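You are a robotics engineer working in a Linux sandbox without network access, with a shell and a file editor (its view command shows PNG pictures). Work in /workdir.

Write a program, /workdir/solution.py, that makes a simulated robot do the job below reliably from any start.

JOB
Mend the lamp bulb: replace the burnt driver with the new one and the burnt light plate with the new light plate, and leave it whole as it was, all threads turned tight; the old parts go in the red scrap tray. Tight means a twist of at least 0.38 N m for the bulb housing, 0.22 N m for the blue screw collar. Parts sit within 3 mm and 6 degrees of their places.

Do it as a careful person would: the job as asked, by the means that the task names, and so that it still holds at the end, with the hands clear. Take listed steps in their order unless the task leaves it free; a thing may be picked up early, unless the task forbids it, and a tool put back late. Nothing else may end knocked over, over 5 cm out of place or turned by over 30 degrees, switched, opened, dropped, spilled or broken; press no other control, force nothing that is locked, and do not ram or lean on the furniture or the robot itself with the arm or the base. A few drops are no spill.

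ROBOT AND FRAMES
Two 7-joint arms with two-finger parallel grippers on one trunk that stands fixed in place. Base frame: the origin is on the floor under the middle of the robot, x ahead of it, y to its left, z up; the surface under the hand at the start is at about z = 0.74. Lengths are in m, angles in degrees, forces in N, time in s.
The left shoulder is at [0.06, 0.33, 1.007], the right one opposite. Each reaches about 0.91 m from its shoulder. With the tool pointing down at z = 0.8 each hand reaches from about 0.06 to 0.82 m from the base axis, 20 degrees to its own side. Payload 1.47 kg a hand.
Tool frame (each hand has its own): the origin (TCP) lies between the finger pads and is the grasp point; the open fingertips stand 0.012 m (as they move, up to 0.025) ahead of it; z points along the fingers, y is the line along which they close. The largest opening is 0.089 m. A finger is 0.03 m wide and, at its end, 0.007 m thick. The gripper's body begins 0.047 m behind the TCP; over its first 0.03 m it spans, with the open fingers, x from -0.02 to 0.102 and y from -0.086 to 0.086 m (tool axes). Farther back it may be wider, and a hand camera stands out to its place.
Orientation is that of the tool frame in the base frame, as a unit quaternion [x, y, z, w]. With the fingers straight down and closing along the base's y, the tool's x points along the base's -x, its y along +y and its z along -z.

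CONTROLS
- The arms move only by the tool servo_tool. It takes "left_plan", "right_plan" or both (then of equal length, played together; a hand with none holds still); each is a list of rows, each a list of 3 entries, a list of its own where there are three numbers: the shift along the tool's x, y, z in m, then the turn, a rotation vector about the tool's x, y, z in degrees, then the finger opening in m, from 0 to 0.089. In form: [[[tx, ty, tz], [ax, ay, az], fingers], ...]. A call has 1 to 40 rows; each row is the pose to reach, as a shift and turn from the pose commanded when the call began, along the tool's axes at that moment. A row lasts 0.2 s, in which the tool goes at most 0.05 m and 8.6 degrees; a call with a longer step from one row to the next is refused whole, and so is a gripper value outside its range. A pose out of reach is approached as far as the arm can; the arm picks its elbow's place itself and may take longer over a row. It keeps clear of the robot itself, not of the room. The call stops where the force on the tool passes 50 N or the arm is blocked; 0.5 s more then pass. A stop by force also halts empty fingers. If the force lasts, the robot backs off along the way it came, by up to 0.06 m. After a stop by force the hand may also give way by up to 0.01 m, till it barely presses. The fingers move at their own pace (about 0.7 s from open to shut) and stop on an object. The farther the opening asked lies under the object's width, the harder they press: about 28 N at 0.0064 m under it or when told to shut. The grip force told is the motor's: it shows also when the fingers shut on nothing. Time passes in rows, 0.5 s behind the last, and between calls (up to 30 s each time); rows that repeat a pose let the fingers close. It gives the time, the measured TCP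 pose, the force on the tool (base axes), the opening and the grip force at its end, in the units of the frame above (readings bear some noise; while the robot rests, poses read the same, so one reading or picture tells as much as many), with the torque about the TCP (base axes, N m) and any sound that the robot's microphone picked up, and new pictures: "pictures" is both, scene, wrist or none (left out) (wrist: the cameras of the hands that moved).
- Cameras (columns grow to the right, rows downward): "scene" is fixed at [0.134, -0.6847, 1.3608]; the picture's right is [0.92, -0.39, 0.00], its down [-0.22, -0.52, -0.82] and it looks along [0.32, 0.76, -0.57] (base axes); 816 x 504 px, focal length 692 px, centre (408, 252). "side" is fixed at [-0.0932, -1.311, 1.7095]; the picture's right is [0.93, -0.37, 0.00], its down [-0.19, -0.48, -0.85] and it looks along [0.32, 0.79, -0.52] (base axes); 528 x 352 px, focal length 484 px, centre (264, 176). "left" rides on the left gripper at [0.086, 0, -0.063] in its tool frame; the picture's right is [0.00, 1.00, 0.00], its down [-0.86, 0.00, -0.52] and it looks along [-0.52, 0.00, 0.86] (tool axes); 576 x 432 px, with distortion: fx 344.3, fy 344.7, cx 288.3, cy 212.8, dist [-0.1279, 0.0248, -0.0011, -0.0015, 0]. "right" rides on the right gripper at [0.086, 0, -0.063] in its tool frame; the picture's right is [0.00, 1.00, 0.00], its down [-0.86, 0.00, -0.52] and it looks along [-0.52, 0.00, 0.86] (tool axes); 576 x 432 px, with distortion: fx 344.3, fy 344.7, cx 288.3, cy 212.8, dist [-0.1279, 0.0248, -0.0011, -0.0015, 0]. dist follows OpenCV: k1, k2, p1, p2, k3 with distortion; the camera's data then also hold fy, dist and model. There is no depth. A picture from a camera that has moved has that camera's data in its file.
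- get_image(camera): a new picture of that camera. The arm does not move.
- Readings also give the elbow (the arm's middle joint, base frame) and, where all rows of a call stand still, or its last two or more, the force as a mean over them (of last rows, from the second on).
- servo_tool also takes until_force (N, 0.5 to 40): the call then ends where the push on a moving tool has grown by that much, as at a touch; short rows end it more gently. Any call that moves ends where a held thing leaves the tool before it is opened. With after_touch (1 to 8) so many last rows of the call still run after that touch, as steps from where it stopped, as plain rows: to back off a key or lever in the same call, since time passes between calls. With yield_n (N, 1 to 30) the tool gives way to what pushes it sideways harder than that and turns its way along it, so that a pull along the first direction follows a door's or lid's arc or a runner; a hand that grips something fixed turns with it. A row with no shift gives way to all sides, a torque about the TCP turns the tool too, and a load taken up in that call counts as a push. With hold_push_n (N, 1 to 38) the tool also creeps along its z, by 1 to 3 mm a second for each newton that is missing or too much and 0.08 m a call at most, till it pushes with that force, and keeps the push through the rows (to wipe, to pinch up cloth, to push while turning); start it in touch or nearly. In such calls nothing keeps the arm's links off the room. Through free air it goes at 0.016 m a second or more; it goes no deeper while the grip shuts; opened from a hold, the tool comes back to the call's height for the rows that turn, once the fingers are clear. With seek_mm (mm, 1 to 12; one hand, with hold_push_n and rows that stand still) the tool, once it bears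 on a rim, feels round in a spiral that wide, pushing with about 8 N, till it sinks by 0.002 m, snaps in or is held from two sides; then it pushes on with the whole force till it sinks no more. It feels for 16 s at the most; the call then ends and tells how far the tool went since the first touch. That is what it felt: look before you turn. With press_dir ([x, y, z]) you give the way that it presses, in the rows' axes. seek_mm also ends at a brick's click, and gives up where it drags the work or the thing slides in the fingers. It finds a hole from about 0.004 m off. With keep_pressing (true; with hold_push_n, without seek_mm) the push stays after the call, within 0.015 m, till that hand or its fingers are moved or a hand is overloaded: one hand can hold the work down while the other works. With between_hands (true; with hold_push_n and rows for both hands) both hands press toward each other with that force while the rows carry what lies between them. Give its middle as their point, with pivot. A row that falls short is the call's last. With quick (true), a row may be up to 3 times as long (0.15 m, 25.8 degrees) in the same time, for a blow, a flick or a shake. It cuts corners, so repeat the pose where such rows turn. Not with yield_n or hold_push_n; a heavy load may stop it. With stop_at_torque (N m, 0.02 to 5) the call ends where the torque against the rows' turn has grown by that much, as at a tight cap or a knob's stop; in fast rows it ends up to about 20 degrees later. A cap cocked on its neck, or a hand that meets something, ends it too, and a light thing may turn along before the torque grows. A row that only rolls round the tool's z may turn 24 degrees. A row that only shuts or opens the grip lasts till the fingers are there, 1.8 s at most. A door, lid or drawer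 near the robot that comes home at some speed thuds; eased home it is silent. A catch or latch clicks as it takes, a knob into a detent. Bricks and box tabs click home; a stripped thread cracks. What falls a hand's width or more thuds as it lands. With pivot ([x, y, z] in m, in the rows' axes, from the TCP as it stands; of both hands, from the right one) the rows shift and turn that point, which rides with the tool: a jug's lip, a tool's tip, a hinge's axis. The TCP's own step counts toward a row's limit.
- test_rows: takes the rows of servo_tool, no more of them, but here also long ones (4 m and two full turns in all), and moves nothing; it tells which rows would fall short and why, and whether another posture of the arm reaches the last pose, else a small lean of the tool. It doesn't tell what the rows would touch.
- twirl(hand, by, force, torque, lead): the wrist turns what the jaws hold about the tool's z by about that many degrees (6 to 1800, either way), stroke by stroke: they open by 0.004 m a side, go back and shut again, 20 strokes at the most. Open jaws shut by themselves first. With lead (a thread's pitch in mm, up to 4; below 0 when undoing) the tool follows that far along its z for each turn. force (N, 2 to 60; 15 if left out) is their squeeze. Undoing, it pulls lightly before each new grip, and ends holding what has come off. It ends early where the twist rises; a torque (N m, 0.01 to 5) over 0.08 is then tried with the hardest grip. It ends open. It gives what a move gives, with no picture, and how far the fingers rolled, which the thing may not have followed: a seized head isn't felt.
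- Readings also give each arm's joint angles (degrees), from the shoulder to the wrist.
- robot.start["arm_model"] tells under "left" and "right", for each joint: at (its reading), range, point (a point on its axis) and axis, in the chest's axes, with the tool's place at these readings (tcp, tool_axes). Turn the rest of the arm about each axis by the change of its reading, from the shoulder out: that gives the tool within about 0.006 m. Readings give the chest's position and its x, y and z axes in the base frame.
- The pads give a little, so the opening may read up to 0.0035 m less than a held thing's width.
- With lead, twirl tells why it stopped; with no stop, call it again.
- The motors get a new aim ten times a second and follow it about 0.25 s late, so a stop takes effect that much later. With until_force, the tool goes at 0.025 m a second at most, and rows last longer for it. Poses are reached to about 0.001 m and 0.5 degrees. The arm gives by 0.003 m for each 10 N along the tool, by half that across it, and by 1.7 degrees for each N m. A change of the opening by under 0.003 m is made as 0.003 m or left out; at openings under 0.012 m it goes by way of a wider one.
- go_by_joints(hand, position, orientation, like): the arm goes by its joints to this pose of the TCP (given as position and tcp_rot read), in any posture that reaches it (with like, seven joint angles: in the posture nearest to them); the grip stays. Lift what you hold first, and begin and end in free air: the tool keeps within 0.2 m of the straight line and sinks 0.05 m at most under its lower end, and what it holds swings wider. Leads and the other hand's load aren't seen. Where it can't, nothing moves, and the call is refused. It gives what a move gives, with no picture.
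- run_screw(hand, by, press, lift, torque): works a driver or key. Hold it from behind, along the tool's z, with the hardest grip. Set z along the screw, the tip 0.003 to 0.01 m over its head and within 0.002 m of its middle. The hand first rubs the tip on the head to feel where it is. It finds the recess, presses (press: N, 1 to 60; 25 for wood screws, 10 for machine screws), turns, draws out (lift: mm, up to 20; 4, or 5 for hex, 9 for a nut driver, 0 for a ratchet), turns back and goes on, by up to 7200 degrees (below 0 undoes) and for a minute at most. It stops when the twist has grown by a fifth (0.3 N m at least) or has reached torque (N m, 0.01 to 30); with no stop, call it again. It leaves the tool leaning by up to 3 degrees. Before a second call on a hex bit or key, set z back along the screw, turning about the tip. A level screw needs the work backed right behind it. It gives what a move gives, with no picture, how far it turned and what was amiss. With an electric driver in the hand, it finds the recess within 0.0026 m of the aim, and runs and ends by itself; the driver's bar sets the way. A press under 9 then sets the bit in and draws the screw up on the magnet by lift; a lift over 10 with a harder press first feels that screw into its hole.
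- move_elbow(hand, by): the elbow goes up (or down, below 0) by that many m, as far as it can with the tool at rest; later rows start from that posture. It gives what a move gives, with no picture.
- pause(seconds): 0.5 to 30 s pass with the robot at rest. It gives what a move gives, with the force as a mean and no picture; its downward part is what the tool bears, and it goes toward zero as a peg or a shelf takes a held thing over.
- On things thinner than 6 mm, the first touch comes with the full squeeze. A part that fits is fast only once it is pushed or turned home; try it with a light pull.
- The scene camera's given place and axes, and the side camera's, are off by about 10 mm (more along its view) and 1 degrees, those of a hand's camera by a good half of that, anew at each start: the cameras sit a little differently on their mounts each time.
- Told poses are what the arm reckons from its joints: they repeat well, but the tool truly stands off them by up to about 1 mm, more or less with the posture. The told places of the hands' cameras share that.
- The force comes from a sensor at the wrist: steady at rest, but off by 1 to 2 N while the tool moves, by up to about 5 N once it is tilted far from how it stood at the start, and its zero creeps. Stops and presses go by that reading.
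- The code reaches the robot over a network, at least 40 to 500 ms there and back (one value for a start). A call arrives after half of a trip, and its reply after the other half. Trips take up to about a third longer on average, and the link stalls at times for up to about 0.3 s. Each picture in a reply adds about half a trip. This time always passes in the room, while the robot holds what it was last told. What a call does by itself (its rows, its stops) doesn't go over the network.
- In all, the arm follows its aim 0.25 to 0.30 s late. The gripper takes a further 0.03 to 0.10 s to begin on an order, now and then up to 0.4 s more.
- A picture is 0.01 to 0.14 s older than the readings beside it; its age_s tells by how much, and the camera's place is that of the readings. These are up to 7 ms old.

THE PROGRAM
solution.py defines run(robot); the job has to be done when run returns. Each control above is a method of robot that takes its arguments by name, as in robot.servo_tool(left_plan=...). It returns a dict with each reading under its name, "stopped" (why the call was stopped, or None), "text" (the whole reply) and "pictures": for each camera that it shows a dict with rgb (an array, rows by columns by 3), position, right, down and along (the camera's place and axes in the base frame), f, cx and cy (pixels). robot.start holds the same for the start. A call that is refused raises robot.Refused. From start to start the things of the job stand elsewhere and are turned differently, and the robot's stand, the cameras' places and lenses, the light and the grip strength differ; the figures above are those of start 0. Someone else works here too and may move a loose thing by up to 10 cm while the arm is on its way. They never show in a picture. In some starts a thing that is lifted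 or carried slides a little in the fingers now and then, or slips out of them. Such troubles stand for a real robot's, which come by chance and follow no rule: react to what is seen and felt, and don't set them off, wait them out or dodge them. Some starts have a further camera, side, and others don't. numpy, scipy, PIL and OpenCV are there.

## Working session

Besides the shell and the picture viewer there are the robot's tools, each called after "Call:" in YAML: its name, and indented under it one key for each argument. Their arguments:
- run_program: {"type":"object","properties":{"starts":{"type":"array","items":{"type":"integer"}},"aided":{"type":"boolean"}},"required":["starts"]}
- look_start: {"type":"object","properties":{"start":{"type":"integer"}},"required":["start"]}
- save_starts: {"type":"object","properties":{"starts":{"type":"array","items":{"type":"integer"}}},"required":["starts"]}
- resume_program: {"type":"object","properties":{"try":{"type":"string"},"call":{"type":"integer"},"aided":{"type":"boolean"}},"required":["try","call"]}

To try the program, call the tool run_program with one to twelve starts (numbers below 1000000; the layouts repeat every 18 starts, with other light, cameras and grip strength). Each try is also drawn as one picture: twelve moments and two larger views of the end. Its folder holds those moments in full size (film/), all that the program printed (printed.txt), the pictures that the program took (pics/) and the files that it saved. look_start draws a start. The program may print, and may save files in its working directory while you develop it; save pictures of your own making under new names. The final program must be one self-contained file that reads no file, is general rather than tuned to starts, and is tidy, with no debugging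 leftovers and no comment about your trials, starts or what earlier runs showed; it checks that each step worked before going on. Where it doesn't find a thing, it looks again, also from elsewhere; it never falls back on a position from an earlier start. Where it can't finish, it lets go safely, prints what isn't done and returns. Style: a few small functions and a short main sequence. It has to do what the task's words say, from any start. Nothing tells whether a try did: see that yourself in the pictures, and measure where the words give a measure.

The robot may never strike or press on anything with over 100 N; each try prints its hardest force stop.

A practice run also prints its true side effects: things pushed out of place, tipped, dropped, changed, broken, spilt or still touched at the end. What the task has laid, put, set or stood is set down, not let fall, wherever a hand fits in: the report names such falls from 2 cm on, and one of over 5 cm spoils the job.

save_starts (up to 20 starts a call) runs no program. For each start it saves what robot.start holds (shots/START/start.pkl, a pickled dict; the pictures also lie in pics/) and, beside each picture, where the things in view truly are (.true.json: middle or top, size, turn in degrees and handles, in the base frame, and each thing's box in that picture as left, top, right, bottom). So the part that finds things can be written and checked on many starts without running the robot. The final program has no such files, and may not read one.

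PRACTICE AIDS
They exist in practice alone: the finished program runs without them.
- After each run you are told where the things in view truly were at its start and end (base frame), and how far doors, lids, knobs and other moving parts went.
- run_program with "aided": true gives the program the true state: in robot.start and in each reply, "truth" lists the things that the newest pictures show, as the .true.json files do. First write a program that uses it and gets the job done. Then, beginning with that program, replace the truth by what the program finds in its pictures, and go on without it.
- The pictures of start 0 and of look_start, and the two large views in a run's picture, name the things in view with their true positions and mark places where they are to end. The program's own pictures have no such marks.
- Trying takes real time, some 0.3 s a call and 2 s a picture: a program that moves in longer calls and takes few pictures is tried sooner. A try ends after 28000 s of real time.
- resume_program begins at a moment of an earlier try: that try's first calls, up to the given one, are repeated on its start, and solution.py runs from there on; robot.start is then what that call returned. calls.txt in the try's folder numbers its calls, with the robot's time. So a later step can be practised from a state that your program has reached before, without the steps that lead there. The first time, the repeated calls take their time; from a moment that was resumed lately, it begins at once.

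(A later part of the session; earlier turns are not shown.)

```bash
cd /workdir && cat src/e_job.py src/z_dev.py; cat tmp/lg.sh; cat tmp/lp.py; cat build.py
```

```text
# ---------------------------------------------------------------- handling parts

def grip_point(thing, pose):
    return pose.at + (0.029 if pose.tip else thing.hold) * UP


def grip_yaws(thing, pose, square=False):
    if pose.tip:
        return pose.yaw + np.array([0, 180])
    return None if thing.round else pose.yaw + np.array([90, 270] if square else [0, 90, 180, 270])


class Mender:
    def __init__(self, arms):
        self.bench = Bench(arms)
        self.places = self.bench.places
        self.arm = min(arms, key=lambda arm: max(gap(arm.shoulder, self.bench.bulb), gap(arm.shoulder, self.places[TRAY].at)))
        self.pocket_yaw = self.bench.base_yaw

    def in_bulb(self, thing, over=0.0):
        return self.bench.bulb + (thing.seat + thing.hold + over) * UP

    def hover(self, arm, thing, yaw, lean):
        """Look at a thing from close by; it has to be about where it was."""
        known = self.places[thing]
        self.bench.take_turn(arm).rise()
        arm.fingers(OPEN)
        arm.travel(known.at + 0.095 * UP, yaw, lean)
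        seen = self.bench.spot(thing, [arm.look()]) or self.bench.search(thing)
        if gap(seen.at, known.at) > 0.02 or seen.tip != known.tip:
            raise Retry(f"the {thing.name} is not where it was")
        return seen

    def reach_for(self, arm, thing, p, yaw, lean=0.0):
        """Come down over a thing and grip it."""
        arm.travel(p + 0.06 * UP, yaw, lean)
        arm.fingers(thing.width + 0.03)
        if arm.lower(p, step=0.004, force=4) > 0.004:
            raise Retry(f"the fingers came down on something beside the {thing.name}")
        arm.seize(thing)

    def set_down(self, arm, p, yaw, lean=0.0):
        """Lower what the hand holds till it rests, let go and leave upward."""
        thing = arm.held
        arm.travel(p + 0.02 * UP, yaw, lean)
        over = arm.lower(p - 0.004 * UP) - 0.004
        note("set down", thing.name, over)  #DEV
        arm.fingers(thing.width + 0.03)
        arm.rise()

    def park(self, arm, height=None, heading=None, lean=0.0):
        """Stand what the hand holds on a free spot; returns the spot and the hand's yaw."""
        thing = arm.held
        height = height or thing.hold
        self.places.pop(thing, None)
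        for _ in range(4):
            spot = self.bench.free_spot({arm, self.arm})
            yaws = None if heading is None else [arm.azimuth(spot) + heading]
            _, yaw, _ = self.bench.way(arm, spot + height * UP, yaws, [lean])
            arm.travel(at_height(spot, CLEAR), yaw, lean)
            near = gap(GRID, spot) < 0.045
            if np.mean(np.isin(arm.look().sample(GRID)[near], (WOOD, HIDDEN))) > 0.9:
                break
            note("spot is taken")  #DEV
            self.bench.room = np.minimum(self.bench.room, gap(GRID, spot) - 0.045)
        self.places[thing] = Pose(spot)
        self.set_down(arm, spot + height * UP, yaw, lean)
        return yaw

    def shift(self, thing):
        """Fetch a thing from an awkward place to a free spot, with whichever arm gets at it best."""
        def way(arm):
            pose = self.places[thing]
            return self.bench.way(arm, grip_point(thing, pose), grip_yaws(thing, pose), but=thing)
        arm = max(self.bench.arms, key=lambda arm: way(arm)[0] + 0.01 * (arm is self.arm))
        pose = self.hover(arm, thing, *way(arm)[1:])
        _, yaw, lean = way(arm)
        note("shift", arm.side, way(arm))  #DEV
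        p = grip_point(thing, pose)
        self.reach_for(arm, thing, p, yaw, lean)
        turned = self.park(arm, p[2] - TABLE, 90 + wrapped(yaw - pose.yaw) if pose.tip else None, lean) - yaw
        self.places[thing] = replace(pose, at=self.places[thing].at, yaw=pose.yaw + turned)

    def stand_up(self, thing):
        """Take a lying driver by its head with a leaning hand, and tip it onto its foot."""
        arm = self.arm
        pose = self.hover(arm, thing, self.places[thing].yaw, 0)
        tips = pose.at + turn("z", pose.yaw) @ [-0.014, 0, 0.007]
        self.reach_for(arm, thing, tips - 0.025 * tool_axes(pose.yaw, 25)[:, 2], pose.yaw, 25)
        spot = pose.at
        arm.go(at_height(arm.pos, TABLE + 0.1))
        p = spot + 0.039 * UP - 0.025 * tool_axes(pose.yaw, -65)[:, 2]
        arm.go(p + 0.05 * UP, pose.yaw, -65)
        self.places[thing] = Pose(spot, pose.yaw)
        self.set_down(arm, p, pose.yaw, -65)
        arm.go(arm.pos, lean=0)

    def pick(self, thing):
        """Take a part from the table, centred in the fingers by two grips at right angles."""
        def way():
            pose = self.places[thing]
            return self.bench.way(arm, grip_point(thing, pose), grip_yaws(thing, pose, True), [0], turns=(0, 45, 90), but=thing)
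        arm = self.arm
        if self.places[thing].tip:
            self.shift(thing)
            self.stand_up(thing)
        note("pick", thing.name, way())  #DEV
        if way()[0] < 0.005:
            self.shift(thing)
        pose = self.hover(arm, thing, way()[1] + 90, 0)
        yaw = way()[1]
        self.reach_for(arm, thing, grip_point(thing, pose), yaw + 90)
        middle = at_height(arm.pos, TABLE + thing.hold)
        arm.fingers(thing.width + 0.025)
        arm.go(middle, yaw, 0)
        arm.seize(thing)
        self.places[thing] = Pose(middle - thing.hold * UP, pose.yaw)
        note("offset", (middle - arm.pos) @ arm.axes)  #DEV

    def board_side(self, thing):
        """The yaw of the held driver's board, counted from the hand's."""
        arm = self.arm
        view = arm.look()
        edge = np.array([[(0.009, y, z) for y in np.linspace(0.003, 0.01, 15)] for z in np.linspace(0.048, 0.06, 13)])
        fits = {90 * sign: (view.sample(arm.pos + edge * [1, sign, 1] @ arm.axes.T) == GREEN).mean() for sign in (1, -1)}
        note("board", fits, wrapped(self.places[thing].yaw - arm.yaw))  #DEV
        return max(fits, key=fits.get)

    def scrap(self, side):
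        """Set what the hand holds down in one half of the tray."""
        arm, thing = self.arm, self.arm.held
        for _ in range(4):
            tray = self.places[TRAY]
            p = tray.at + turn("z", wrapped(tray.yaw + 90, 180) - 90) @ [0.03 * side, 0, 0.004 + thing.hold]
            _, yaw, lean = self.bench.way(arm, p, but=TRAY)
            arm.travel(at_height(p, CLEAR), yaw, lean)
            seen = self.bench.spot(TRAY, [arm.look()])
            if seen and gap(seen.at, tray.at) < 0.012:
                return self.set_down(arm, p, yaw, lean)
        raise Failed("the tray is lost")

    def grip_in_bulb(self, thing, yaw, room=0.03):
        arm = self.bench.take_turn(self.arm)
        arm.rise()
        arm.fingers(thing.width + room)
        arm.travel(self.in_bulb(thing, 0.035), yaw)
        if arm.lower(self.in_bulb(thing), step=0.004, force=4) > (0.008 if thing is OLD_DRIVER else 0.003):
            raise Retry(f"the fingers came down on the {thing.name}")
        arm.seize(thing)

    def lift_out(self, thing, yaw, room=0.03):
        self.grip_in_bulb(thing, yaw, room)
        self.arm.move(self.in_bulb(thing, 0.024), step=0.003)
        self.arm.rise()

    def put_in(self, thing, yaw, rest=0.0):
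        """Lower the held part onto its seat."""
        arm = self.arm
        arm.travel(self.in_bulb(thing, 0.03), yaw)
        over = arm.lower(self.in_bulb(thing, rest - 0.004)) - 0.004
        note("put in", thing.name, over, arm.pos - self.bench.bulb)  #DEV
        if over > 0.002:
            arm.stay(hold_push_n=6, seek_mm=5)
            over = arm.pos[2] - self.in_bulb(thing, rest)[2]
            note("after seek", over, arm.pos - self.bench.bulb)  #DEV
            peek(arm)  #DEV
        if over > 0.002:
            self.park(arm)
            raise Retry(f"the {thing.name} did not go in")

    def let_go(self, room=0.02):
        self.arm.fingers(self.arm.held.width + room)
        self.arm.rise()

    # ------------------------------------------------------------ the steps

    def front(self, heading=150):
        return self.arm.azimuth(self.bench.bulb) + heading

    def remove_diffuser(self):
        arm = self.bench.take_turn(self.arm)
        arm.travel(self.bench.bulb + 0.22 * UP, self.front(100))
        self.bench.bulb = refine([arm.look()], BULB, Pose(self.bench.bulb)).at
        note("bulb", self.bench.bulb)  #DEV
        self.lift_out(DIFFUSER, self.front(100))
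        self.park(arm)

    def feel_axis(self):
        """The fixed collar draws the hand that grips it onto the bulb's axis."""
        arm = self.arm
        self.grip_in_bulb(COLLAR, self.pocket_yaw + 90)
        for yaw in (180, 90, None):
            across = arm.axes[:, 1] * [1, 1, 0]
            self.bench.bulb = self.bench.bulb + across * (across @ (arm.pos - self.bench.bulb))
            note("axis", self.bench.bulb)  #DEV
            arm.fingers(0.08)
            if yaw:
                arm.go(self.in_bulb(COLLAR), self.pocket_yaw + yaw, 0)
                arm.seize(COLLAR)

    def remove_collar(self):
        arm = self.arm
        height = 0.0
        for stroke in range(8):
            arm.fingers(0.078)
            arm.go(self.in_bulb(COLLAR, height), self.front(55), 0)
            arm.seize(COLLAR)
            height += PITCH * 240 / 360
            arm.move(self.in_bulb(COLLAR, height), arm.yaw + 240, twist=15)
            if stroke >= 4 and not arm.move(arm.pos + 0.012 * UP, step=0.002, until_force=5):
                arm.rise()
                return self.park(arm)
        raise Failed("the collar does not come off")

    def remove(self, thing, side=None):
        self.lift_out(thing, self.pocket_yaw + 90, 0.0045 if thing is OLD_DRIVER else 0.025)
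        if side:
            self.scrap(side)
        else:
            self.park(self.arm)

    def install(self, thing):
        self.pick(thing)
        side = self.board_side(thing) if thing is NEW_DRIVER else -90
        self.put_in(thing, self.pocket_yaw - side)
        self.let_go(0.0045 if thing is NEW_DRIVER else 0.02)
        del self.places[thing]

    def screw_on_collar(self):
        arm = self.arm
        self.pick(COLLAR)
        self.put_in(COLLAR, self.front(180), 3 * PITCH)
        del self.places[COLLAR]
        for _ in range(9):
            by = arm.yaw - self.front(55)
            p = at_height(self.bench.bulb, arm.pos[2] - PITCH * by / 360)
            if arm.move(p, arm.yaw - by, twist=8, stop_at_torque=0.12):
                break
            arm.fingers(0.078)
            arm.go(at_height(self.bench.bulb, arm.pos[2]), self.front(295), 0)
            arm.seize(COLLAR)
        arm.fingers(0.078)
        arm.go(self.in_bulb(COLLAR), self.front(200), 0)
        zero = arm.read("wrist_torque")[2]
        arm.seize(COLLAR)
        for _ in range(30):
            arm.move(self.in_bulb(COLLAR), arm.yaw - 4)
            if arm.read("wrist_torque")[2] - zero > 0.45:
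                return self.let_go()
        raise Failed("the collar does not get tight")

    def snap_on_diffuser(self):
        arm = self.arm
        self.pick(DIFFUSER)
        self.put_in(DIFFUSER, self.front(), 0.001)
        self.let_go()
        del self.places[DIFFUSER]
        top = self.bench.bulb + (DIFFUSER.seat + DIFFUSER.height + 0.025) * UP
        arm.rise(top[2] + 0.015)
        arm.fingers(0.01)
        arm.lower(top - 0.003 * UP)
        for depth in np.arange(0.003, 0.024, 0.0015):
            arm.move(arm.ordered[0] - 0.002 * UP)
            if "snap" in arm.state["text"] or arm.read("contact_force")[2] > 42:
                break
        arm.rise(top[2] + 0.03)


def persist(mender, step, *args):
    for _ in range(5):
        try:
            note("==== step", step.__name__, *[getattr(a, "name", a) for a in args])  #DEV
            return step(*args)
        except Retry as trouble:
            print(trouble)
            note("RETRY", trouble)  #DEV
            for arm in mender.bench.arms:
                if arm.pos[2] < 1.05:
                    peek(arm)  #DEV
                    arm.fingers(arm.read("opening") + 0.01)
                    arm.rise()
                    peek(arm)  #DEV
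            if "slipped" in str(trouble): raise Failed("slip")  #DEV
    raise Failed("no luck")


def run(robot):
    robot = Logged(robot)  #DEV
    arms = [Arm(robot, "right"), Arm(robot, "left")]
    try:
        mender = Mender(arms)
        for step in [(mender.remove_diffuser,), (mender.feel_axis,), (mender.remove_collar,), (mender.remove, OLD_PLATE, 1),
                     (mender.remove, CUP), (mender.remove, OLD_DRIVER, -1), (mender.install, NEW_DRIVER), (mender.install, CUP),
                     (mender.install, NEW_PLATE), (mender.screw_on_collar,), (mender.snap_on_diffuser,)]:
            persist(mender, *step)
        print("done")
    except Failed as trouble:
        print("Not done:", trouble)
    for arm in arms:
        arm.withdraw()


import time as _time, pickle as _pickle
_log = open("log.txt", "a", buffering=1)
np.set_printoptions(precision=4, suppress=True, linewidth=200)


def _fmt(x):
    if isinstance(x, (float, np.floating)): return "%.4f" % x
    if isinstance(x, tuple): return "(" + " ".join(_fmt(y) for y in x) + ")"
    if isinstance(x, dict): return " ".join("%s:%s" % (k, _fmt(v)) for k, v in x.items())
    return str(x)


def note(*a):
    print("#", *[_fmt(x) for x in a], _time.strftime("@%H:%M", _time.gmtime()) if a[0] == "==== step" else "", file=_log)


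def peek(arm):
    arm.picture(); arm.robot.get_image(camera="scene")


class Logged:
    def __init__(self, robot):
        self.r, self.start, self.Refused, self.n, self.seen, self.last = robot, robot.start, robot.Refused, 0, {}, {}
        self.truth(robot.start)

    def truth(self, reply):
        for t in reply.get("truth") or []:
            if "centre" not in t or abs(t["centre"][1]) > 0.55: continue
            s = "%s c%s yaw %s tilt %s z%s" % (t["name"], t["centre"], t["yaw"], t.get("tilt"), t.get("foot_top_z"))
            if self.seen.get(t["name"]) != s:
                self.seen[t["name"]] = s
                print("      T", s, file=_log)

    def __getattr__(self, name):
        def call(**kw):
            reply = getattr(self.r, name)(**kw)
            self.n += 1
            if name == "get_image":
                print("%d image %s" % (self.n, kw["camera"]), file=_log)
                if kw["camera"] != "scene":
                    _pickle.dump(dict(pic=reply["pictures"][kw["camera"]], truth=reply.get("truth"), side=kw["camera"], state=self.last),
                                 open("p%03d.pkl" % self.n, "wb"))
            else:
                self.last = {k: v for k, v in reply.items() if k not in ("pictures", "truth", "text")}
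                side = kw.get("hand") or ("left" if "left_plan" in kw else "right")
                g = lambda k: np.array(reply[side + "_" + k])
                A = Rotation.from_quat(g("tcp_rot")).as_matrix()
                extra = [l[:110] for l in reply["text"].split("\n") if not l.startswith(("left_", "right_", "chest", "time_s", "left joints", "right joints"))]
                opts = {k: v for k, v in kw.items() if not k.endswith("plan") and k != "hand"}
                print("%d %s t%.0f %s n%d %s y%.1f l%.1f F%s T%s o%.4f g%.0f j%s" % (
                    self.n, side[0].upper(), reply["time_s"], "" if name == "servo_tool" else name, len(kw.get(side + "_plan", [])), g("position"),
                    bearing(A[:, 1]) - 90, np.degrees(np.arctan2(-A[2, 0], -A[2, 2])), g("contact_force").tolist(), g("wrist_torque").tolist(),
                    g("opening"), g("finger_force"), g("joint angles")[4:].round().astype(int).tolist()), _fmt(opts), *extra, file=_log)
            self.truth(reply)
            return reply
        return call
#!/bin/bash
# lg.sh RUN [from-pattern] [to-pattern] : compact log
f=$(ls -d /workdir/runs/$1*|head -1)/log.txt
if [ -n "$2" ]; then sed -n "/$2/,/${3:-XXXX}/p" $f; else grep '^#' $f; fi | sed -E 's/stopped in row ([0-9]+) \([a-z]+ hand\): the force on the tool changed.*/TOUCH\1/; s/until_force:/uf/; s/ +/ /g; s/\[ /[/g; s/ \]/]/g; s/0\.0000 0\.0000 /- /g; s/, /,/g; s/([^0-9])0\./\1./g; s/ j\[[^]]*\]//' | cut -c1-${W:-170}
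import sys,glob,pickle,os,re
sys.path.insert(0,'/workdir/tmp')
exec(open('/workdir/src/a_head.py').read()+open('/workdir/src/b_vision.py').read())
from mont import mont
PAL=np.array([[0,0,0],[90,150,190],[255,255,255],[255,80,0],[0,200,0],[0,255,255],[0,0,255],[30,30,30],[120,0,120]],np.uint8)
def pics(run):
    d=glob.glob('/workdir/runs/'+run)[0]; out={}; first={}; cams={}
    for f in sorted(glob.glob(d+'/p*.pkl')):
        p=pickle.load(open(f,'rb')); s=p['side']; st=p['state']
        p['pos']=np.array(st[s+'_position']); p['axes']=Rotation.from_quat(st[s+'_tcp_rot']).as_matrix(); p['opening']=st[s+'_opening']
        p['yaw']=bearing(p['axes'][:,1])-90
        first.setdefault(s,[]).append(p)
        if len(first[s])==3: cams[s]=Camera([q['pic'] for q in first[s]],p['pos'],p['axes'])
        out[int(os.path.basename(f)[1:4])]=p
    for p in out.values(): p['cam']=cams.get(p['side'])
    return out
def before(run,tag):
    d=glob.glob('/workdir/runs/'+run)[0]; n=None; r=[]
    for l in open(d+'/log.txt'):
        m=re.match(r'(\d+) image (left|right)',l)
        if m: n=int(m.group(1))
        if l.startswith('# '+tag): r.append(n)
    return r
def panel(p,pieces,size=330):
    v=p['cam'].view(p['pic']); rgb=cv2.undistort(p['pic']['rgb'],lens(p['pic']),np.array(p['pic']['dist'],float))[...,::-1].copy()
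    px=np.concatenate([v.project(q) for _,q in pieces]); c=(px.min(0)+px.max(0))/2; h=np.ptp(px,axis=0).max()/2*1.3+5; k=size/2/h
    M=np.array([[-k,0,size/2+k*c[0]],[0,-k,size/2+k*c[1]]])
    a=cv2.warpAffine(rgb,M,(size,size),flags=cv2.INTER_CUBIC); b=cv2.warpAffine(PAL[v.colours],M,(size,size),flags=cv2.INTER_NEAREST)
    for _,q in pieces:
        o=cv2.convexHull((v.project(q)@M[:,:2].T+M[:,2]).astype(np.int32)); cv2.polylines(b,[o],True,(255,0,255),1)
    return [a,b]
import sys,glob,re
mode=sys.argv[1] if len(sys.argv)>1 else 'dev'
s=''.join(open(f).read() for f in sorted(glob.glob('/workdir/src/[a-y]_*.py')))
if mode=='final':
    s=''.join(l for l in s.splitlines(True) if not l.rstrip().endswith('#DEV'))
else:
    s+=open('/workdir/src/z_dev.py').read()
    for f in sys.argv[2:]: s+='\n'+open(f).read()
open('/workdir/solution.py','w').write(s); compile(s,'solution.py','exec'); print(mode,len(s.splitlines()),'lines')
```

```bash
cd /workdir; for s in 3 8 13; do echo "=== $s"; W=200 tmp/lg.sh 017_start$s | grep -v '^# spot'; done
```

```text
=== 3
# base [.4951 -.0314 .74] .0000 
# ==== step remove_diffuser @03:39
# bulb [.4946 -.0314 .74] 
# free spot [.34 -.02 .74] .0850 
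# set down diffuser .0006 
# ==== step feel_axis @03:41
# axis [.4951 -.0314 .74] 
# axis [.4951 -.03 .74] 
# axis [.495 -.03 .74] 
# ==== step remove_collar @03:42
# free spot [.38 .09 .74] .0885 
# set down collar .0002 
# ==== step remove burnt light plate 1 @03:48
# set down burnt light plate -.0004 
# ==== step remove cooling cup @03:49
# free spot [.33 -.22 .74] .0890 
# set down cooling cup .0005 
# ==== step remove burnt driver -1 @03:51
# set down burnt driver .0004 
# ==== step install new driver @03:52
# pick new driver (.0017 399.0000 0) 
# shift left (.0200 126.0000 0) 
# free spot [.63 .12 .74] .0853 
# set down new driver .0001 
# offset [. -.0003 .] 
# board 90:.2308 -90:.0000 90.0000 
# put in new driver .0005 [.0003 -.0003 .1135] 
# ==== step install cooling cup @03:54
# pick cooling cup (.0300 150 0) 
# RETRY the fingers did not close on the cooling cup 
# ==== step install cooling cup @03:55
# pick cooling cup (.0294 150 0) 
# RETRY the cooling cup is not where it was 
# ==== step install cooling cup @03:55
# pick cooling cup (.0224 45 0) 
# offset [-.0001 .0001 .0005] 
# put in cooling cup .0012 [-.0002 -.0006 .1202] 
# ==== step install new light plate @03:57
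# pick new light plate (.0249 90 0) 
# offset [.0001 -.0002 -.0001] 
# put in new light plate .0001 [-. -.0004 .1361] 
# ==== step screw_on_collar @03:58
# pick collar (.0250 30 0) 
# offset [.0003 .0001 .0006] 
# put in collar .0020 [.0005 .0007 .12] 
# after seek .0021 [-.0003 .0009 .1201] 
# free spot [.38 .09 .74] .0885 
# set down collar .0020 
# RETRY the collar did not go in 
# ==== step screw_on_collar @04:02
# pick collar (.0250 30 0) 
# offset [-.0001 .0003 -.0001] 
# put in collar .0003 [.0009 .0001 .1183] 
# ==== step snap_on_diffuser @04:10
# pick diffuser (.0300 60 0) 
# offset [-.0002 .0003 .0003] 
# put in diffuser .0005 [.0006 .0003 .1435] 
=== 8
# base [.5968 .017 .74] .0000 
# ==== step remove_diffuser @03:38
# bulb [.5948 .0205 .74] 
# free spot [.44 .04 .74] .0861 
# set down diffuser .0008 
# ==== step feel_axis @03:40
# axis [.5942 .0205 .74] 
# axis [.5942 .0198 .74] 
# axis [.5941 .0198 .74] 
# ==== step remove_collar @03:41
# free spot [.42 -.08 .74] .0875 
# set down collar .0011 
# ==== step remove burnt light plate 1 @03:48
# set down burnt light plate .0009 
# ==== step remove cooling cup @03:50
# free spot [.44 .16 .74] .0901 
# set down cooling cup .0000 
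# ==== step remove burnt driver -1 @03:51
# set down burnt driver .0014 
# ==== step install new driver @03:53
# pick new driver (-.0120 450.7500 0) 
# shift left (.0199 360.7500 0) 
# free spot [.45 -.19 .74] .0847 
# set down new driver .0003 
# offset [.0004 -.0003 -.] 
# board 90:.0000 -90:.2103 -90.0000 
# put in new driver .0005 [-.0002 .0002 .1135] 
# ==== step install cooling cup @03:56
# pick cooling cup (.0263 45 0) 
# offset [-.0004 .0003 .0002] 
# put in cooling cup .0001 [.0002 -.0002 .1191] 
# ==== step install new light plate @03:57
# pick new light plate (-.0761 105 0) 
# shift right (.0300 120 0) 
# RETRY the fingers did not close on the new light plate 
# ==== step install new light plate @03:59
# pick new light plate (-.0720 105 0) 
# RETRY the new light plate is not where it was 
# ==== step install new light plate @03:59
# pick new light plate (.0006 105 0) 
# shift left (.0250 105 -10) 
# free spot [.44 .16 .74] .0892 
# set down new light plate .0010 
# offset [.0004 -.0001 .0006] 
# put in new light plate .0002 [.0002 -. .1362] 
# ==== step screw_on_collar @04:03
# pick collar (.0250 45 0) 
# offset [.0002 .0002 .] 
# put in collar .0002 [-.0002 .0001 .1182] 
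# ==== step snap_on_diffuser @04:11
# pick diffuser (.0300 45 0) 
# offset [.0004 .0001 .0006] 
# put in diffuser .0042 [.0003 -.0003 .1472] 
# after seek .0010 [-.0013 .0005 .144] 
=== 13
# base [.6437 .0729 .74] .0000 
# ==== step remove_diffuser @03:39
# bulb [.6454 .0691 .74] 
# free spot [.49 .07 .74] .0854 
# set down diffuser .0007 
# ==== step feel_axis @03:41
# axis [.6447 .0691 .74] 
# axis [.6447 .0701 .74] 
# axis [.6445 .0701 .74] 
# ==== step remove_collar @03:42
# free spot [.47 .38 .74] .0865 
# set down collar .0005 
# ==== step remove burnt light plate 1 @03:48
# set down burnt light plate -.0003 
# ==== step remove cooling cup @03:49
# free spot [.58 .43 .74] .0848 
# set down cooling cup .0000 
# ==== step remove burnt driver -1 @03:51
# set down burnt driver .0001 
# ==== step install new driver @03:52
# pick new driver (-.0990 186.0000 0) 
# shift right (.0300 195.0000 0) 
# free spot [.57 -.05 .74] .0713 
# set down new driver .0002 
# offset [.0002 .0004 .0001] 
# board 90:.2718 -90:.0000 90.0000 
# put in new driver .0008 [.0004 -.0004 .1138] 
# ==== step install cooling cup @03:56
# pick cooling cup (.0260 225 0) 
# offset [. .0003 .0004] 
# put in cooling cup -.0004 [.0007 -.0003 .1186] 
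# ==== step install new light plate @03:57
# pick new light plate (.0300 105 0) 
# offset [.0001 .0005 .0004] 
# put in new light plate .0009 [.0002 . .1369] 
# ==== step screw_on_collar @03:59
# pick collar (.0280 90 0) 
# offset [-.0002 .0004 .0002] 
# put in collar .0000 [.0002 .0002 .118] 
# ==== step snap_on_diffuser @04:07
# pick diffuser (.0300 60 0) 
# RETRY the diffuser is not where it was 
# ==== step snap_on_diffuser @04:07
# pick diffuser (.0138 195 0) 
# offset [-.0004 -.0003 -.] 
# put in diffuser .0003 [.0002 -.0009 .1433] 
```

```bash
cd /workdir && for s in 9 10 11 12 14; do echo "=== $s"; W=200 tmp/lg.sh 017_start$s | grep -v '^# spot' | grep -v '==== step\|free spot\|# axis'; done; for s in 3 4 5 6 7 8 9 10 11 12 13 14; do echo $s $(grep -o 'heard[^;]*' runs/017_start$s/log.txt | cut -c1-30| tr '\n' ' ') $(tail -1 runs/017_start$s/calls.txt | cut -c1-60); done
```

```text
=== 9
# base [.5444 -.0812 .74] .0000 
# bulb [.5442 -.0802 .74] 
# set down diffuser .0017 
# set down collar .0001 
# set down burnt light plate -.0004 
# set down cooling cup -.0001 
# set down burnt driver .0001 
# pick new driver (-.0120 489.7500 0) 
# shift right (.0298 303.0000 0) 
# set down new driver .0004 
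# offset [-.0001 -.0001 -.0003] 
# board 90:.2718 -90:.0000 90.0000 
# put in new driver -.0002 [. .0002 .1128] 
# pick cooling cup (.0289 90 0) 
# offset [.0003 -.0001 .0002] 
# put in cooling cup .0027 [-.0002 . .1217] 
# after seek -.0011 [.0007 .0002 .1179] 
# pick new light plate (.0224 45 0) 
# offset [-.0003 -.0004 .0003] 
# put in new light plate .0047 [.0006 -.0002 .1407] 
# after seek .0008 [-.0019 .0011 .1368] 
# pick collar (.0300 90 0) 
# offset [-.0005 .0003 -.] 
# put in collar .0002 [.0003 .0003 .1182] 
# pick diffuser (.0300 30 0) 
# offset [.0002 .0001 .0001] 
# put in diffuser .0030 [.0003 .0001 .146] 
# after seek .0001 [-.0006 .0013 .1431] 
=== 10
# base [.4963 -.0286 .74] .0000 
# bulb [.4953 -.0289 .74] 
# set down diffuser .0000 
# set down collar .0006 
# set down burnt light plate -.0004 
# set down cooling cup .0002 
# set down burnt driver .0004 
# pick new driver (.0205 96.0000 0) 
# offset [. .0005 -.0001] 
# board 90:.0000 -90:.1744 -90.0000 
# put in new driver .0005 [.0002 -.0009 .1135] 
# pick cooling cup (.0283 30 0) 
# offset [-.0005 .0001 .0005] 
# put in cooling cup .0008 [.0004 .0001 .1198] 
# pick new light plate (-.1153 105 0) 
# shift right (.0300 150 0) 
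# set down new light plate -.0003 
# offset [.0005 -.0001 .0001] 
# put in new light plate -.0001 [.0003 .0001 .1359] 
# pick collar (.0265 75 0) 
# offset [.0001 .0001 .0005] 
# put in collar .0002 [.0003 -.0009 .1182] 
# pick diffuser (.0300 60 0) 
# offset [.0001 -.0002 -.0004] 
# put in diffuser -.0000 [.0002 -.0004 .143] 
=== 11
# base [.4927 -.0774 .74] .0000 
# bulb [.4967 -.0809 .74] 
# set down diffuser -.0003 
# set down collar .0003 
# set down burnt light plate -.0011 
# set down cooling cup -.0007 
# set down burnt driver -.0003 
# pick new driver (.0090 219.7500 0) 
# offset [-.0002 .0002 .] 
# board 90:.0000 -90:.2308 -90.0000 
# put in new driver .0002 [.0002 -.0001 .1132] 
# pick cooling cup (.0300 135 0) 
# offset [.0001 . .0002] 
# put in cooling cup .0041 [.0003 -.0001 .1231] 
# after seek .0002 [-.0006 -.0007 .1192] 
# pick new light plate (.0295 240 0) 
# offset [-.0006 -.0001 -.0001] 
# put in new light plate .0049 [.0005 .0005 .1409] 
# after seek -.0002 [.0006 -.0007 .1358] 
# pick collar (.0276 45 0) 
# offset [. .0004 .0003] 
# put in collar -.0001 [-.0001 .0001 .1179] 
# pick diffuser (.0300 135 0) 
# offset [.0001 -. .0003] 
# put in diffuser .0004 [.0005 .0002 .1434] 
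=== 12
# base [.4449 -.0287 .74] .0000 
# bulb [.4441 -.0302 .74] 
# set down diffuser .0005 
# set down collar -.0003 
# set down burnt light plate -.0001 
# set down cooling cup -.0004 
# set down burnt driver -.0008 
# pick new driver (-.0010 129.0000 0) 
# shift left (.0227 48.7500 0) 
# set down new driver .0007 
# offset [-.0003 -.0004 .0001] 
# board 90:.2103 -90:.0000 90.0000 
# put in new driver .0138 [. -.0002 .1268] 
# after seek .0004 [-.0013 .0011 .1134] 
# pick cooling cup (.0300 60 0) 
# offset [.0004 .0001 .0006] 
# put in cooling cup .0007 [.0004 .0001 .1197] 
# pick new light plate (.0280 60 0) 
# offset [-.0003 -.0003 -.0001] 
# put in new light plate -.0002 [.0005 .0003 .1358] 
# pick collar (.0265 30 0) 
# offset [.0005 .0002 -.0002] 
# put in collar -.0003 [-.0001 .0003 .1177] 
# pick diffuser (.0300 90 0) 
# offset [.0001 -. .0002] 
# put in diffuser .0034 [.0002 -.0004 .1464] 
# after seek .0007 [-.0005 .0009 .1437] 
=== 14
# base [.447 -.1299 .74] 1.5000 
# bulb [.4447 -.1304 .74] 
# set down diffuser -.0002 
# set down collar .0001 
# set down burnt light plate -.0008 
# set down cooling cup -.0005 
# set down burnt driver -.0004 
# pick new driver (.0242 225.0000 0) 
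# offset [.0001 . -.] 
# board 90:.0000 -90:.1436 -90.0000 
# put in new driver .0129 [-.0003 .0003 .1259] 
# after seek .0005 [-.0004 .0019 .1135] 
# pick cooling cup (.0300 30 0) 
# offset [.0002 .0001 -.0002] 
# put in cooling cup .0002 [.0005 .0002 .1192] 
# pick new light plate (.0045 45 0) 
# shift right (.0295 75 0) 
# set down new light plate .0000 
# offset [.0002 -.0003 -.0005] 
# put in new light plate -.0002 [. .0002 .1358] 
# pick collar (.0300 90 0) 
# offset [-.0001 -.0002 -.0004] 
# put in collar -.0006 [-.0003 -.0003 .1174] 
# pick diffuser (.0300 210 0) 
# offset [.0001 -.0002 .0003] 
# put in diffuser .0003 [-.0005 .0004 .1433] 
3 heard: pop heard: snap 363 575.0 s move_elbow
4 heard: pop heard: thud 168 266.8 s move_elbow
5 heard: pop 203 340.3 s move_elbow
6 heard: pop heard: snap 354 602.2 s get_image
7 heard: pop 205 349.3 s get_image
8 heard: pop heard: snap 355 687.3 s move_elbow
9 heard: pop heard: snap 319 549.4 s move_elbow
10 heard: pop heard: snap 313 566.7 s move_elbow
11 heard: pop heard: snap 293 517.9 s move_elbow
12 heard: pop heard: snap 310 547.9 s move_elbow
13 heard: pop heard: snap 330 561.8 s move_elbow
14 heard: pop heard: snap 307 610.7 s move_elbow
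```

```bash
cd /workdir && for s in 6 7; do echo "=== $s"; W=200 tmp/lg.sh 017_start$s | grep -v '^# spot'| grep -v 'free spot\|# axis'; tail -12 runs/017_start$s/log.txt | cut -c1-220; done; ls runs/017_start6 | grep -v pkl
```

```text
=== 6
# base [.6454 .0658 .74] .7500 
# ==== step remove_diffuser @03:37
# bulb [.6446 .0703 .74] 
# set down diffuser .0005 
# ==== step feel_axis @03:39
# ==== step remove_collar @03:40
# set down collar .0000 
# ==== step remove burnt light plate 1 @03:47
# set down burnt light plate .0013 
# ==== step remove cooling cup @03:49
# set down cooling cup -.0003 
# ==== step remove burnt driver -1 @03:50
# set down burnt driver -.0003 
# ==== step install new driver @03:51
# pick new driver (.0243 61.5000 0) 
# offset [.0004 . -.0002] 
# board 90:.0000 -90:.2154 -90.0000 
# put in new driver .0000 [.0005 -.0004 .113] 
# ==== step install cooling cup @03:53
# pick cooling cup (.0248 210 0) 
# RETRY the fingers did not close on the cooling cup 
# ==== step install cooling cup @03:54
# pick cooling cup (.0242 210 0) 
# RETRY the cooling cup is not where it was 
# ==== step install cooling cup @03:54
# pick cooling cup (.0005 165 0) 
# shift left (.0110 150 0) 
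# set down cooling cup .0004 
# offset [-.0003 -.0005 -.0001] 
# put in cooling cup .0002 [-. .0001 .1192] 
# ==== step install new light plate @03:57
# pick new light plate (.0026 105 0) 
# shift left (.0250 75 -10) 
# set down new light plate .0009 
# offset [-.0002 .0002 .0001] 
# put in new light plate -.0001 [.0002 -.0005 .1359] 
# ==== step screw_on_collar @04:01
# pick collar (.0294 45 0) 
# offset [-. .0004 -.0001] 
# put in collar -.0003 [.0001 .0002 .1177] 
# ==== step snap_on_diffuser @04:08
# pick diffuser (.0300 45 0) 
# offset [.0001 .0001 -.0001] 
# put in diffuser .0004 [-. -.0002 .1434] 
# RETRY the left hand did not get to [.65 .07 .96] 
# ==== step snap_on_diffuser @04:11
      T white diffuser c[0.646, 0.069, 0.878] yaw 36.0 tilt 1 z[0.853, 0.902]
348 L t599  n2 [0.6459 0.0702 0.9258] y-233.7 l0.3 F[-9.1, 6.3, 28.1] T[0.16, 0.25, 0.03] o0.0108 g1 j[-31, 77, -14]  heard: snap
      T white diffuser c[0.645, 0.07, 0.877] yaw 35.0 tilt 1 z[0.853, 0.901]
349 L t600  n2 [0.645  0.07   0.9392] y-234.0 l0.6 F[-0.3, -0.3, 0.5] T[0.01, -0.05, -0.01] o0.0104 g0 j[-30, 79, -15] 
      T white diffuser c[0.645, 0.07, 0.877] yaw 35.0 tilt 0 z[0.853, 0.901]
# RETRY the left hand did not get to [0.65 0.07 0.96] 
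350 image left
351 image scene
352 L t602  n2 [0.6451 0.0705 0.9392] y-234.0 l0.8 F[-0.2, -0.1, 0.3] T[0.0, -0.04, -0.02] o0.0204 g0 j[-31, 79, -15] 
353 image left
354 image scene
# ==== step snap_on_diffuser @04:11
=== 7
# base [.5447 -.0779 .74] 1.5000 
# ==== step remove_diffuser @03:37
# bulb [.5442 -.0816 .74] 
# set down diffuser .0012 
# ==== step feel_axis @03:39
# ==== step remove_collar @03:40
# set down collar .0006 
# ==== step remove burnt light plate 1 @03:47
# set down burnt light plate .0000 
# ==== step remove cooling cup @03:48
# set down cooling cup -.0002 
# ==== step remove burnt driver -1 @03:50
# set down burnt driver -.0012 
# ==== step install new driver @03:51
# pick new driver (-.0010 177.0000 0) 
# shift right (.0140 82.5000 0) 
# set down new driver .0033 
# offset [-.0004 .0006 -.0003] 
# board 90:.2308 -90:.0000 90.0000 
# put in new driver .0002 [-.0003 .0003 .1132] 
# ==== step install cooling cup @03:54
# pick cooling cup (.0280 210 0) 
# offset [-.0006 -.0006 .0003] 
# put in cooling cup -.0003 [-.0001 -.0004 .1187] 
# ==== step install new light plate @03:56
# pick new light plate (.0180 165 0) 
      T cooling cup c[0.545, -0.08, 0.842] yaw 175.0 tilt 0 z[0.83, 0.854]
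# put in cooling cup -0.0003 [-0.0001 -0.0004  0.1187] 
200 R t340  n2 [ 0.5439 -0.0803  0.8588] y-268.8 l-0.2 F[0.5, -0.2, 0.2] T[0.03, 0.07, -0.02] o0.0689 g0 j[21, 54, 102] 
      T cooling cup c[0.545, -0.08, 0.842] yaw 175.0 tilt 0 z[0.83, 0.853]
201 R t342  n3 [ 0.544  -0.0804  0.9301] y-268.8 l-0.2 F[0.4, -0.7, 0.1] T[0.11, 0.06, -0.01] o0.0689 g0 j[16, 63, 105] 
# ==== step install new light plate @03:56
# pick new light plate (0.0180 165 0) 
202 R t343  n2 [ 0.544  -0.0805  0.93  ] y-268.8 l-0.2 F[0.5, -0.8, 0.2] T[0.12, 0.06, 0.0] o0.0889 g0 j[16, 63, 105] 
203 R t348  n23 [ 0.4788 -0.285   0.9292] y-104.8 l-0.5 F[0.3, -0.5, 0.2] T[0.07, 0.05, -0.01] o0.0889 g0 j[-8, 56, -63] 
204 R t349  n4 [ 0.4789 -0.2847  0.8335] y-105.0 l0.0 F[0.3, -0.6, -0.2] T[0.08, 0.04, -0.02] o0.0889 g0 j[7, 40, -74] 
205 image right
# spot new light plate ([ 0.4784 -0.2842] 0 0.0000 0.0000 0.9300 True) ([ 0.2764 -0.347 ] 0 0.0000 0.0000 0.7400 True) 
calls.txt
film
film.png
log.txt
pics
printed.txt
room.png
solution.py
```

```bash
cd /workdir && W=220 tmp/lg.sh 017_start4 'step install new driver'
```

```text
# ==== step install new driver @03:52
# pick new driver (-.0903 402.0000 0) 
145 L t234 n2 [.5601 .2705 .9294] y-210.1 l.1 F[.0,-.1,-.4] T[.01,.0,.0] o.0441 g0 
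146 L t236 n6 [.51 .2767 1.1005] y-210.1 l.0 F[.0,-.1,-.4] T[.02,-.01,.0] o.0441 g0 
147 L t239 n10 [.2892 .5603 1.0996] y-255.0 l.1 F[.2,-.2,-.3] T[.04,.03,.0] o.0441 g0 
148 L t240 move_elbow n0 [.29 .5601 1.0997] y-255.0 l.2 F[.1,-.1,-.4] T[.01,.02,.0] o.0441 g0 by:.2000 left hand out of reach,approached as far as the arm can: row 1
149 R t241 n2 [.2895 -.5596 1.0997] y-105.1 l-.3 F[-.2,.3,-.1] T[-.06,-.04,-.02] o.0888 g0 
150 R t245 n18 [.6343 -.2079 .9301] y-227.9 l.2 F[-.2,.2,-.2] T[-.04,-.03,.0] o.0888 g0 
151 R t246 n4 [.6338 -.2074 .8353] y-227.8 l.1 F[-.3,.3,-.2] T[-.05,-.05,-.01] o.0888 g0 
152 image right
# spot new driver ([.6359 -.2095] 134 - .7100 True) 
# shift right (.0300 134.2500 0) 
153 R t248 n2 [.6353 -.2094 .8616] y-225.9 l-.0 F[-.5,.1,-.1] T[-.02,-.08,.0] o.0888 g0 
154 R t250 n2 [.6352 -.2093 .8613] y-225.9 l-.0 F[-.5,.1,.0] T[-.02,-.08,.0] o.0437 g0 
155 R t252 n8 [.6362 -.2099 .8313] y-225.9 l-.0 F[-.3,.2,.0] T[-.05,-.05,-.01] o.0437 g0 uf4
156 R t254 n8 [.6362 -.2092 .8008] y-225.9 l-.0 F[-.4,.2,.1] T[-.03,-.07,.01] o.0437 g0 uf4
157 R t255 n2 [.6362 -.2093 .8009] y-225.9 l-.0 F[-.5,.3,.2] T[-.07,-.06,.01] o.0181 g28 
 T new driver c[.637,-.21,.765] yaw 44.0 tilt 1 z[.74,.79]
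# free spot [.44 -.01 .74] .0650 
158 R t257 n5 [.6357 -.2094 .9305] y-225.8 l-.0 F[-.3,.3,-.2] T[-.05,-.05,-.01] o.0097 g3 heard: thud
 T new driver c[.635,-.21,.8] yaw 44.0 tilt 0 z[.775,.825]
159 R t257 n12 [.6355 -.2094 .9305] y-225.3 l-.0 F[-.3,.4,-.4] T[-.06,-.06,-.01] o.0036 g0 stopped in row 1 (right hand): the held thing left the tool; the commanded pose is now the measured one
 T new driver c[.655,-.208,.766] yaw 54.0 tilt 45 z[.74,.791]
# RETRY the new driver slipped out of the fingers 
160 image right
 T new driver c[.671,-.206,.754] yaw 89.0 tilt 85 z[.74,.767]
161 image scene
 T new driver c[.674,-.206,.754] yaw 91.0 tilt 88 z[.742,.766]
162 R t258 n2 [.6354 -.2092 .9307] y-225.3 l-.0 F[-.3,.3,-.2] T[-.04,-.04,-.01] o.0137 g0 
 T new driver c[.671,-.202,.749] yaw 2.0 tilt 90 z[.74,.758]
163 image right
164 image scene
165 R t260 n2 [.6354 -.2091 .9307] y-225.3 l-.0 F[-.4,.2,-.3] T[-.03,-.06,-.01] o.0137 g0 
166 R t262 n6 [.5779 -.2213 1.1004] y-225.3 l-.1 F[-.4,.1,-.3] T[-.01,-.06,-.02] o.0137 g0 
167 R t266 n18 [.2894 -.5588 1.0998] y-105.0 l-.2 F[-.4,.5,-.5] T[-.09,-.09,-.01] o.0137 g0 
168 R t267 move_elbow n0 [.2896 -.5592 1.1] y-105.0 l-.1 F[-.4,.3,-.3] T[-.04,-.06,.0] o.0137 g0 by:.2000 right hand out of reach,approached as far as the arm can: row 1
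```

```bash
cd /workdir && W=260 tmp/lg.sh 017_start5 'step install new driver' | head -90; W=200 tmp/lg.sh 017_start6 'put in diffuser' | grep -v ' T white'
```

```text
# ==== step install new driver @03:52
144 L t263 n2 [.4695 .285 .9298] y-209.9 l.1 F[-.2,.2,.0] T[-.03,-.01,-.02] o.0888 g0 
145 L t268 n19 [.3845 -.2384 .9298] y17.9 l-.0 F[-.1,.2,.1] T[-.02,.0,-.02] o.0888 g0 
146 L t269 n4 [.3849 -.2382 .8344] y17.9 l-.0 F[-.1,.3,-.2] T[-.03,.0,-.02] o.0888 g0 
147 image left
# spot new driver ([.3737 -.2404] 198 - .8200 True) 
# RETRY the new driver is not where it was 
148 image left
149 image scene
150 L t272 n2 [.3852 -.2381 .8348] y17.9 l-.0 F[-.1,.2,-.2] T[-.02,.0,-.02] o.0888 g0 
151 L t274 n4 [.385 -.2386 .931] y17.9 l-.0 F[-.1,.1,.0] T[.0,-.01,-.01] o.0888 g0 
152 image left
153 image scene
# ==== step install new driver @03:52
# pick new driver (.0300 468.0000 0) 
154 L t276 n2 [.3852 -.2384 .9301] y17.9 l-.0 F[.0,.2,-.1] T[-.01,.01,-.02] o.0888 g0 
155 L t279 n13 [.3788 -.2394 .9295] y-252.0 l.1 F[.0,.4,.0] T[-.05,.0,-.02] o.0888 g0 
156 L t282 n13 [.3729 -.2407 .9301] y-161.9 l-.3 F[.0,.2,.1] T[-.02,.02,-.01] o.0888 g0 
157 L t284 n4 [.3737 -.2397 .8344] y-161.9 l.1 F[-.1,.3,.0] T[-.03,.01,-.01] o.0888 g0 
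158 image left
# spot new driver ([.3938 -.233] 378 - .8000 True) 
# RETRY the new driver is not where it was 
159 image left
160 image scene
161 L t287 n2 [.3737 -.2401 .8352] y-161.9 l.1 F[-.2,.2,.0] T[-.02,-.01,-.02] o.0888 g0 
162 L t289 n4 [.3741 -.2403 .9304] y-161.9 l.1 F[-.1,.0,-.2] T[.01,-.01,-.02] o.0888 g0 
163 image left
164 image scene
# ==== step install new driver @03:53
# pick new driver (.0197 468.0000 0) 
165 L t291 n2 [.3742 -.2402 .9301] y-161.9 l.1 F[-.1,.1,-.1] T[-.01,-.01,-.02] o.0888 g0 
166 L t292 n2 [.3939 -.2332 .9293] y-161.9 l-.3 F[-.4,.1,-.1] T[-.01,-.05,-.02] o.0888 g0 
167 L t293 n4 [.394 -.2327 .8349] y-161.9 l-.3 F[-.1,.1,-.1] T[-.01,.0,-.02] o.0888 g0 
168 image left
# spot new driver ([.3985 -.2308] 15 - .8000 True) 
169 L t296 n2 [.3987 -.2307 .8612] y-164.9 l-.2 F[-.1,.0,.1] T[.0,-.01,-.02] o.0888 g0 
170 L t297 n2 [.3986 -.2306 .8608] y-164.9 l-.1 F[-.2,.0,.0] T[.0,-.02,-.02] o.0439 g0 
171 L t299 n8 [.3984 -.2306 .8284] y-164.9 l-.1 F[-.1,.0,.1] T[.0,.0,-.02] o.0439 g0 uf4
172 L t301 n7 [.3985 -.2312 .801] y-164.9 l-.1 F[-.3,.2,-.1] T[-.02,-.03,-.02] o.0439 g0 uf4
173 L t303 n2 [.3986 -.2314 .8011] y-164.9 l-.0 F[-.1,.0,-.1] T[.0,.0,-.02] o.0040 g0 
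# RETRY the fingers did not close on the new driver 
174 image left
175 image scene
176 L t305 n2 [.3986 -.2314 .8011] y-164.9 l-.0 F[.0,.1,-.1] T[-.01,.01,-.01] o.0140 g0 
177 L t307 n5 [.3983 -.2309 .9302] y-165.1 l.3 F[-.1,.1,.3] T[.0,.0,-.02] o.0140 g0 
178 image left
179 image scene
# ==== step install new driver @03:54
# pick new driver (.0175 105.0000 0) 
180 L t309 n2 [.3983 -.2309 .9298] y-165.1 l.0 F[.0,.1,.0] T[.0,.0,-.02] o.0888 g0 
181 L t311 n4 [.3989 -.2299 .835] y-165.1 l-.0 F[.1,.1,-.1] T[.0,.03,-.02] o.0888 g0 
182 image left
# spot new driver ([.3911 -.2337] 18 90 0 .7900 True) 
# RETRY the new driver is not where it was 
183 image left
184 image scene
185 L t314 n2 [.3989 -.2301 .8355] y-165.1 l.0 F[.1,.1,.0] T[.01,.03,-.02] o.0888 g0 
186 L t315 n4 [.3987 -.2299 .9303] y-165.1 l.0 F[.0,.1,.1] T[-.01,.01,-.02] o.0888 g0 
187 image left
188 image scene
# ==== step install new driver @03:54
189 L t317 n2 [.3989 -.2298 .9303] y-165.1 l.0 F[.0,.1,-.1] T[.01,.02,-.02] o.0888 g0 
190 L t321 n13 [.3953 -.2322 .9298] y-253.5 l-.0 F[.0,.1,.2] T[-.01,.01,-.01] o.0888 g0 
191 L t324 n13 [.3917 -.2339 .9297] y17.9 l.0 F[.1,-.2,.2] T[.03,.02,-.02] o.0888 g0 
192 L t326 n4 [.3906 -.2334 .8345] y17.9 l.0 F[.0,.2,.3] T[-.02,.01,-.02] o.0888 g0 
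193 image left
# spot new driver ([.3735 -.2404] 200 - .8200 True) 
# RETRY the new driver is not where it was 
194 image left
195 image scene
196 L t329 n2 [.3906 -.2334 .835] y17.9 l.0 F[.0,.1,.4] T[-.01,.01,-.02] o.0888 g0 
197 L t330 n4 [.3907 -.2333 .9307] y17.9 l.0 F[-.1,.2,.0] T[-.01,-.02,-.02] o.0888 g0 
198 image left
199 image scene
200 L t332 n2 [.3907 -.2332 .9311] y17.9 l.0 F[-.1,.1,.3] T[-.01,.0,-.02] o.0888 g0 
201 L t334 n6 [.3578 -.1764 1.0997] y17.9 l.0 F[.0,.1,.1] T[-.01,.01,-.02] o.0888 g0 
202 L t339 n20 [.2894 .5597 1.098] y-255.0 l-.2 F[.2,-.1,.1] T[.02,.03,-.01] o.0888 g0 
203 L t340 move_elbow n0 [.2896 .5593 1.0981] y-255.0 l-.2 F[.0,.1,.1] T[.0,.01,-.01] o.0888 g0 by:.2000 left hand out of reach,approached as far as the arm can: row 1
# put in diffuser .0004 [-. -.0002 .1434] 
333 L t581 n2 [.6448 .0698 .8833] y-233.9 l.2 F[-.2,.0,.3] T[-.01,-.05,-.01] o.0769 g0 
334 L t582 n3 [.6442 .0698 .9297] y-233.9 l.0 F[-.2,-.2,.1] T[.01,-.05,-.02] o.0769 g0 
335 L t583 n2 [.6434 .069 .9411] y-233.9 l.0 F[-.2,.0,.2] T[-.02,-.04,-.02] o.0769 g0 
336 L t584 n2 [.6438 .0699 .9406] y-233.9 l.2 F[-.4,-.1,.3] T[.0,-.06,-.01] o.0104 g0 
337 L t587 n9 [.6453 .07 .9273] y-233.9 l.2 F[-.6,.2,.8] T[-.03,-.09,-.02] o.0104 g0 uf3 TOUCH9
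338 L t588 n2 [.6455 .0699 .9272] y-233.9 l.1 F[-.7,.4,3.3] T[-.03,-.05,-.02] o.0104 g0 
339 L t589 n2 [.6456 .0698 .9272] y-233.9 l.1 F[-1.9,1.0,5.9] T[.01,-.03,-.02] o.0104 g0 
340 L t590 n2 [.6453 .0698 .9272] y-233.9 l.1 F[-1.0,.9,8.1] T[-.01,-.02,-.02] o.0104 g0 
341 L t591 n2 [.6456 .0697 .9271] y-233.7 l.1 F[-3.2,2.1,11.1] T[.04,.05,-.02] o.0104 g0 
342 L t592 n2 [.6455 .0697 .9271] y-233.7 l-.2 F[-2.8,2.3,13.6] T[.02,.07,-.03] o.0104 g0 
343 L t594 n2 [.6456 .0696 .9271] y-234.2 l.1 F[-3.7,2.5,16.2] T[.05,.09,-.02] o.0104 g0 
344 L t595 n2 [.6457 .0695 .927] y-234.2 l.2 F[-4.6,3.1,19.0] T[.08,.12,-.02] o.0104 g0 
345 L t596 n2 [.646 .0694 .927] y-234.2 l.2 F[-5.5,3.7,21.7] T[.11,.19,-.02] o.0104 g0 
346 L t597 n2 [.6462 .0692 .9268] y-234.1 l.2 F[-6.1,4.2,24.2] T[.14,.25,-.02] o.0104 g0 
347 L t598 n2 [.6463 .0693 .9268] y-233.6 l-.3 F[-6.1,4.3,26.5] T[.18,.3,-.01] o.0104 g0 
348 L t599 n2 [.6459 .0702 .9258] y-233.7 l.3 F[-9.1,6.3,28.1] T[.16,.25,.03] o.0108 g1 heard: snap
349 L t600 n2 [.645 .07 .9392] y-234.0 l.6 F[-.3,-.3,.5] T[.01,-.05,-.01] o.0104 g0 
# RETRY the left hand did not get to [.65 .07 .96] 
350 image left
351 image scene
352 L t602 n2 [.6451 .0705 .9392] y-234.0 l.8 F[-.2,-.1,.3] T[.0,-.04,-.02] o.0204 g0 
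353 image left
354 image scene
# ==== step snap_on_diffuser @04:11
```

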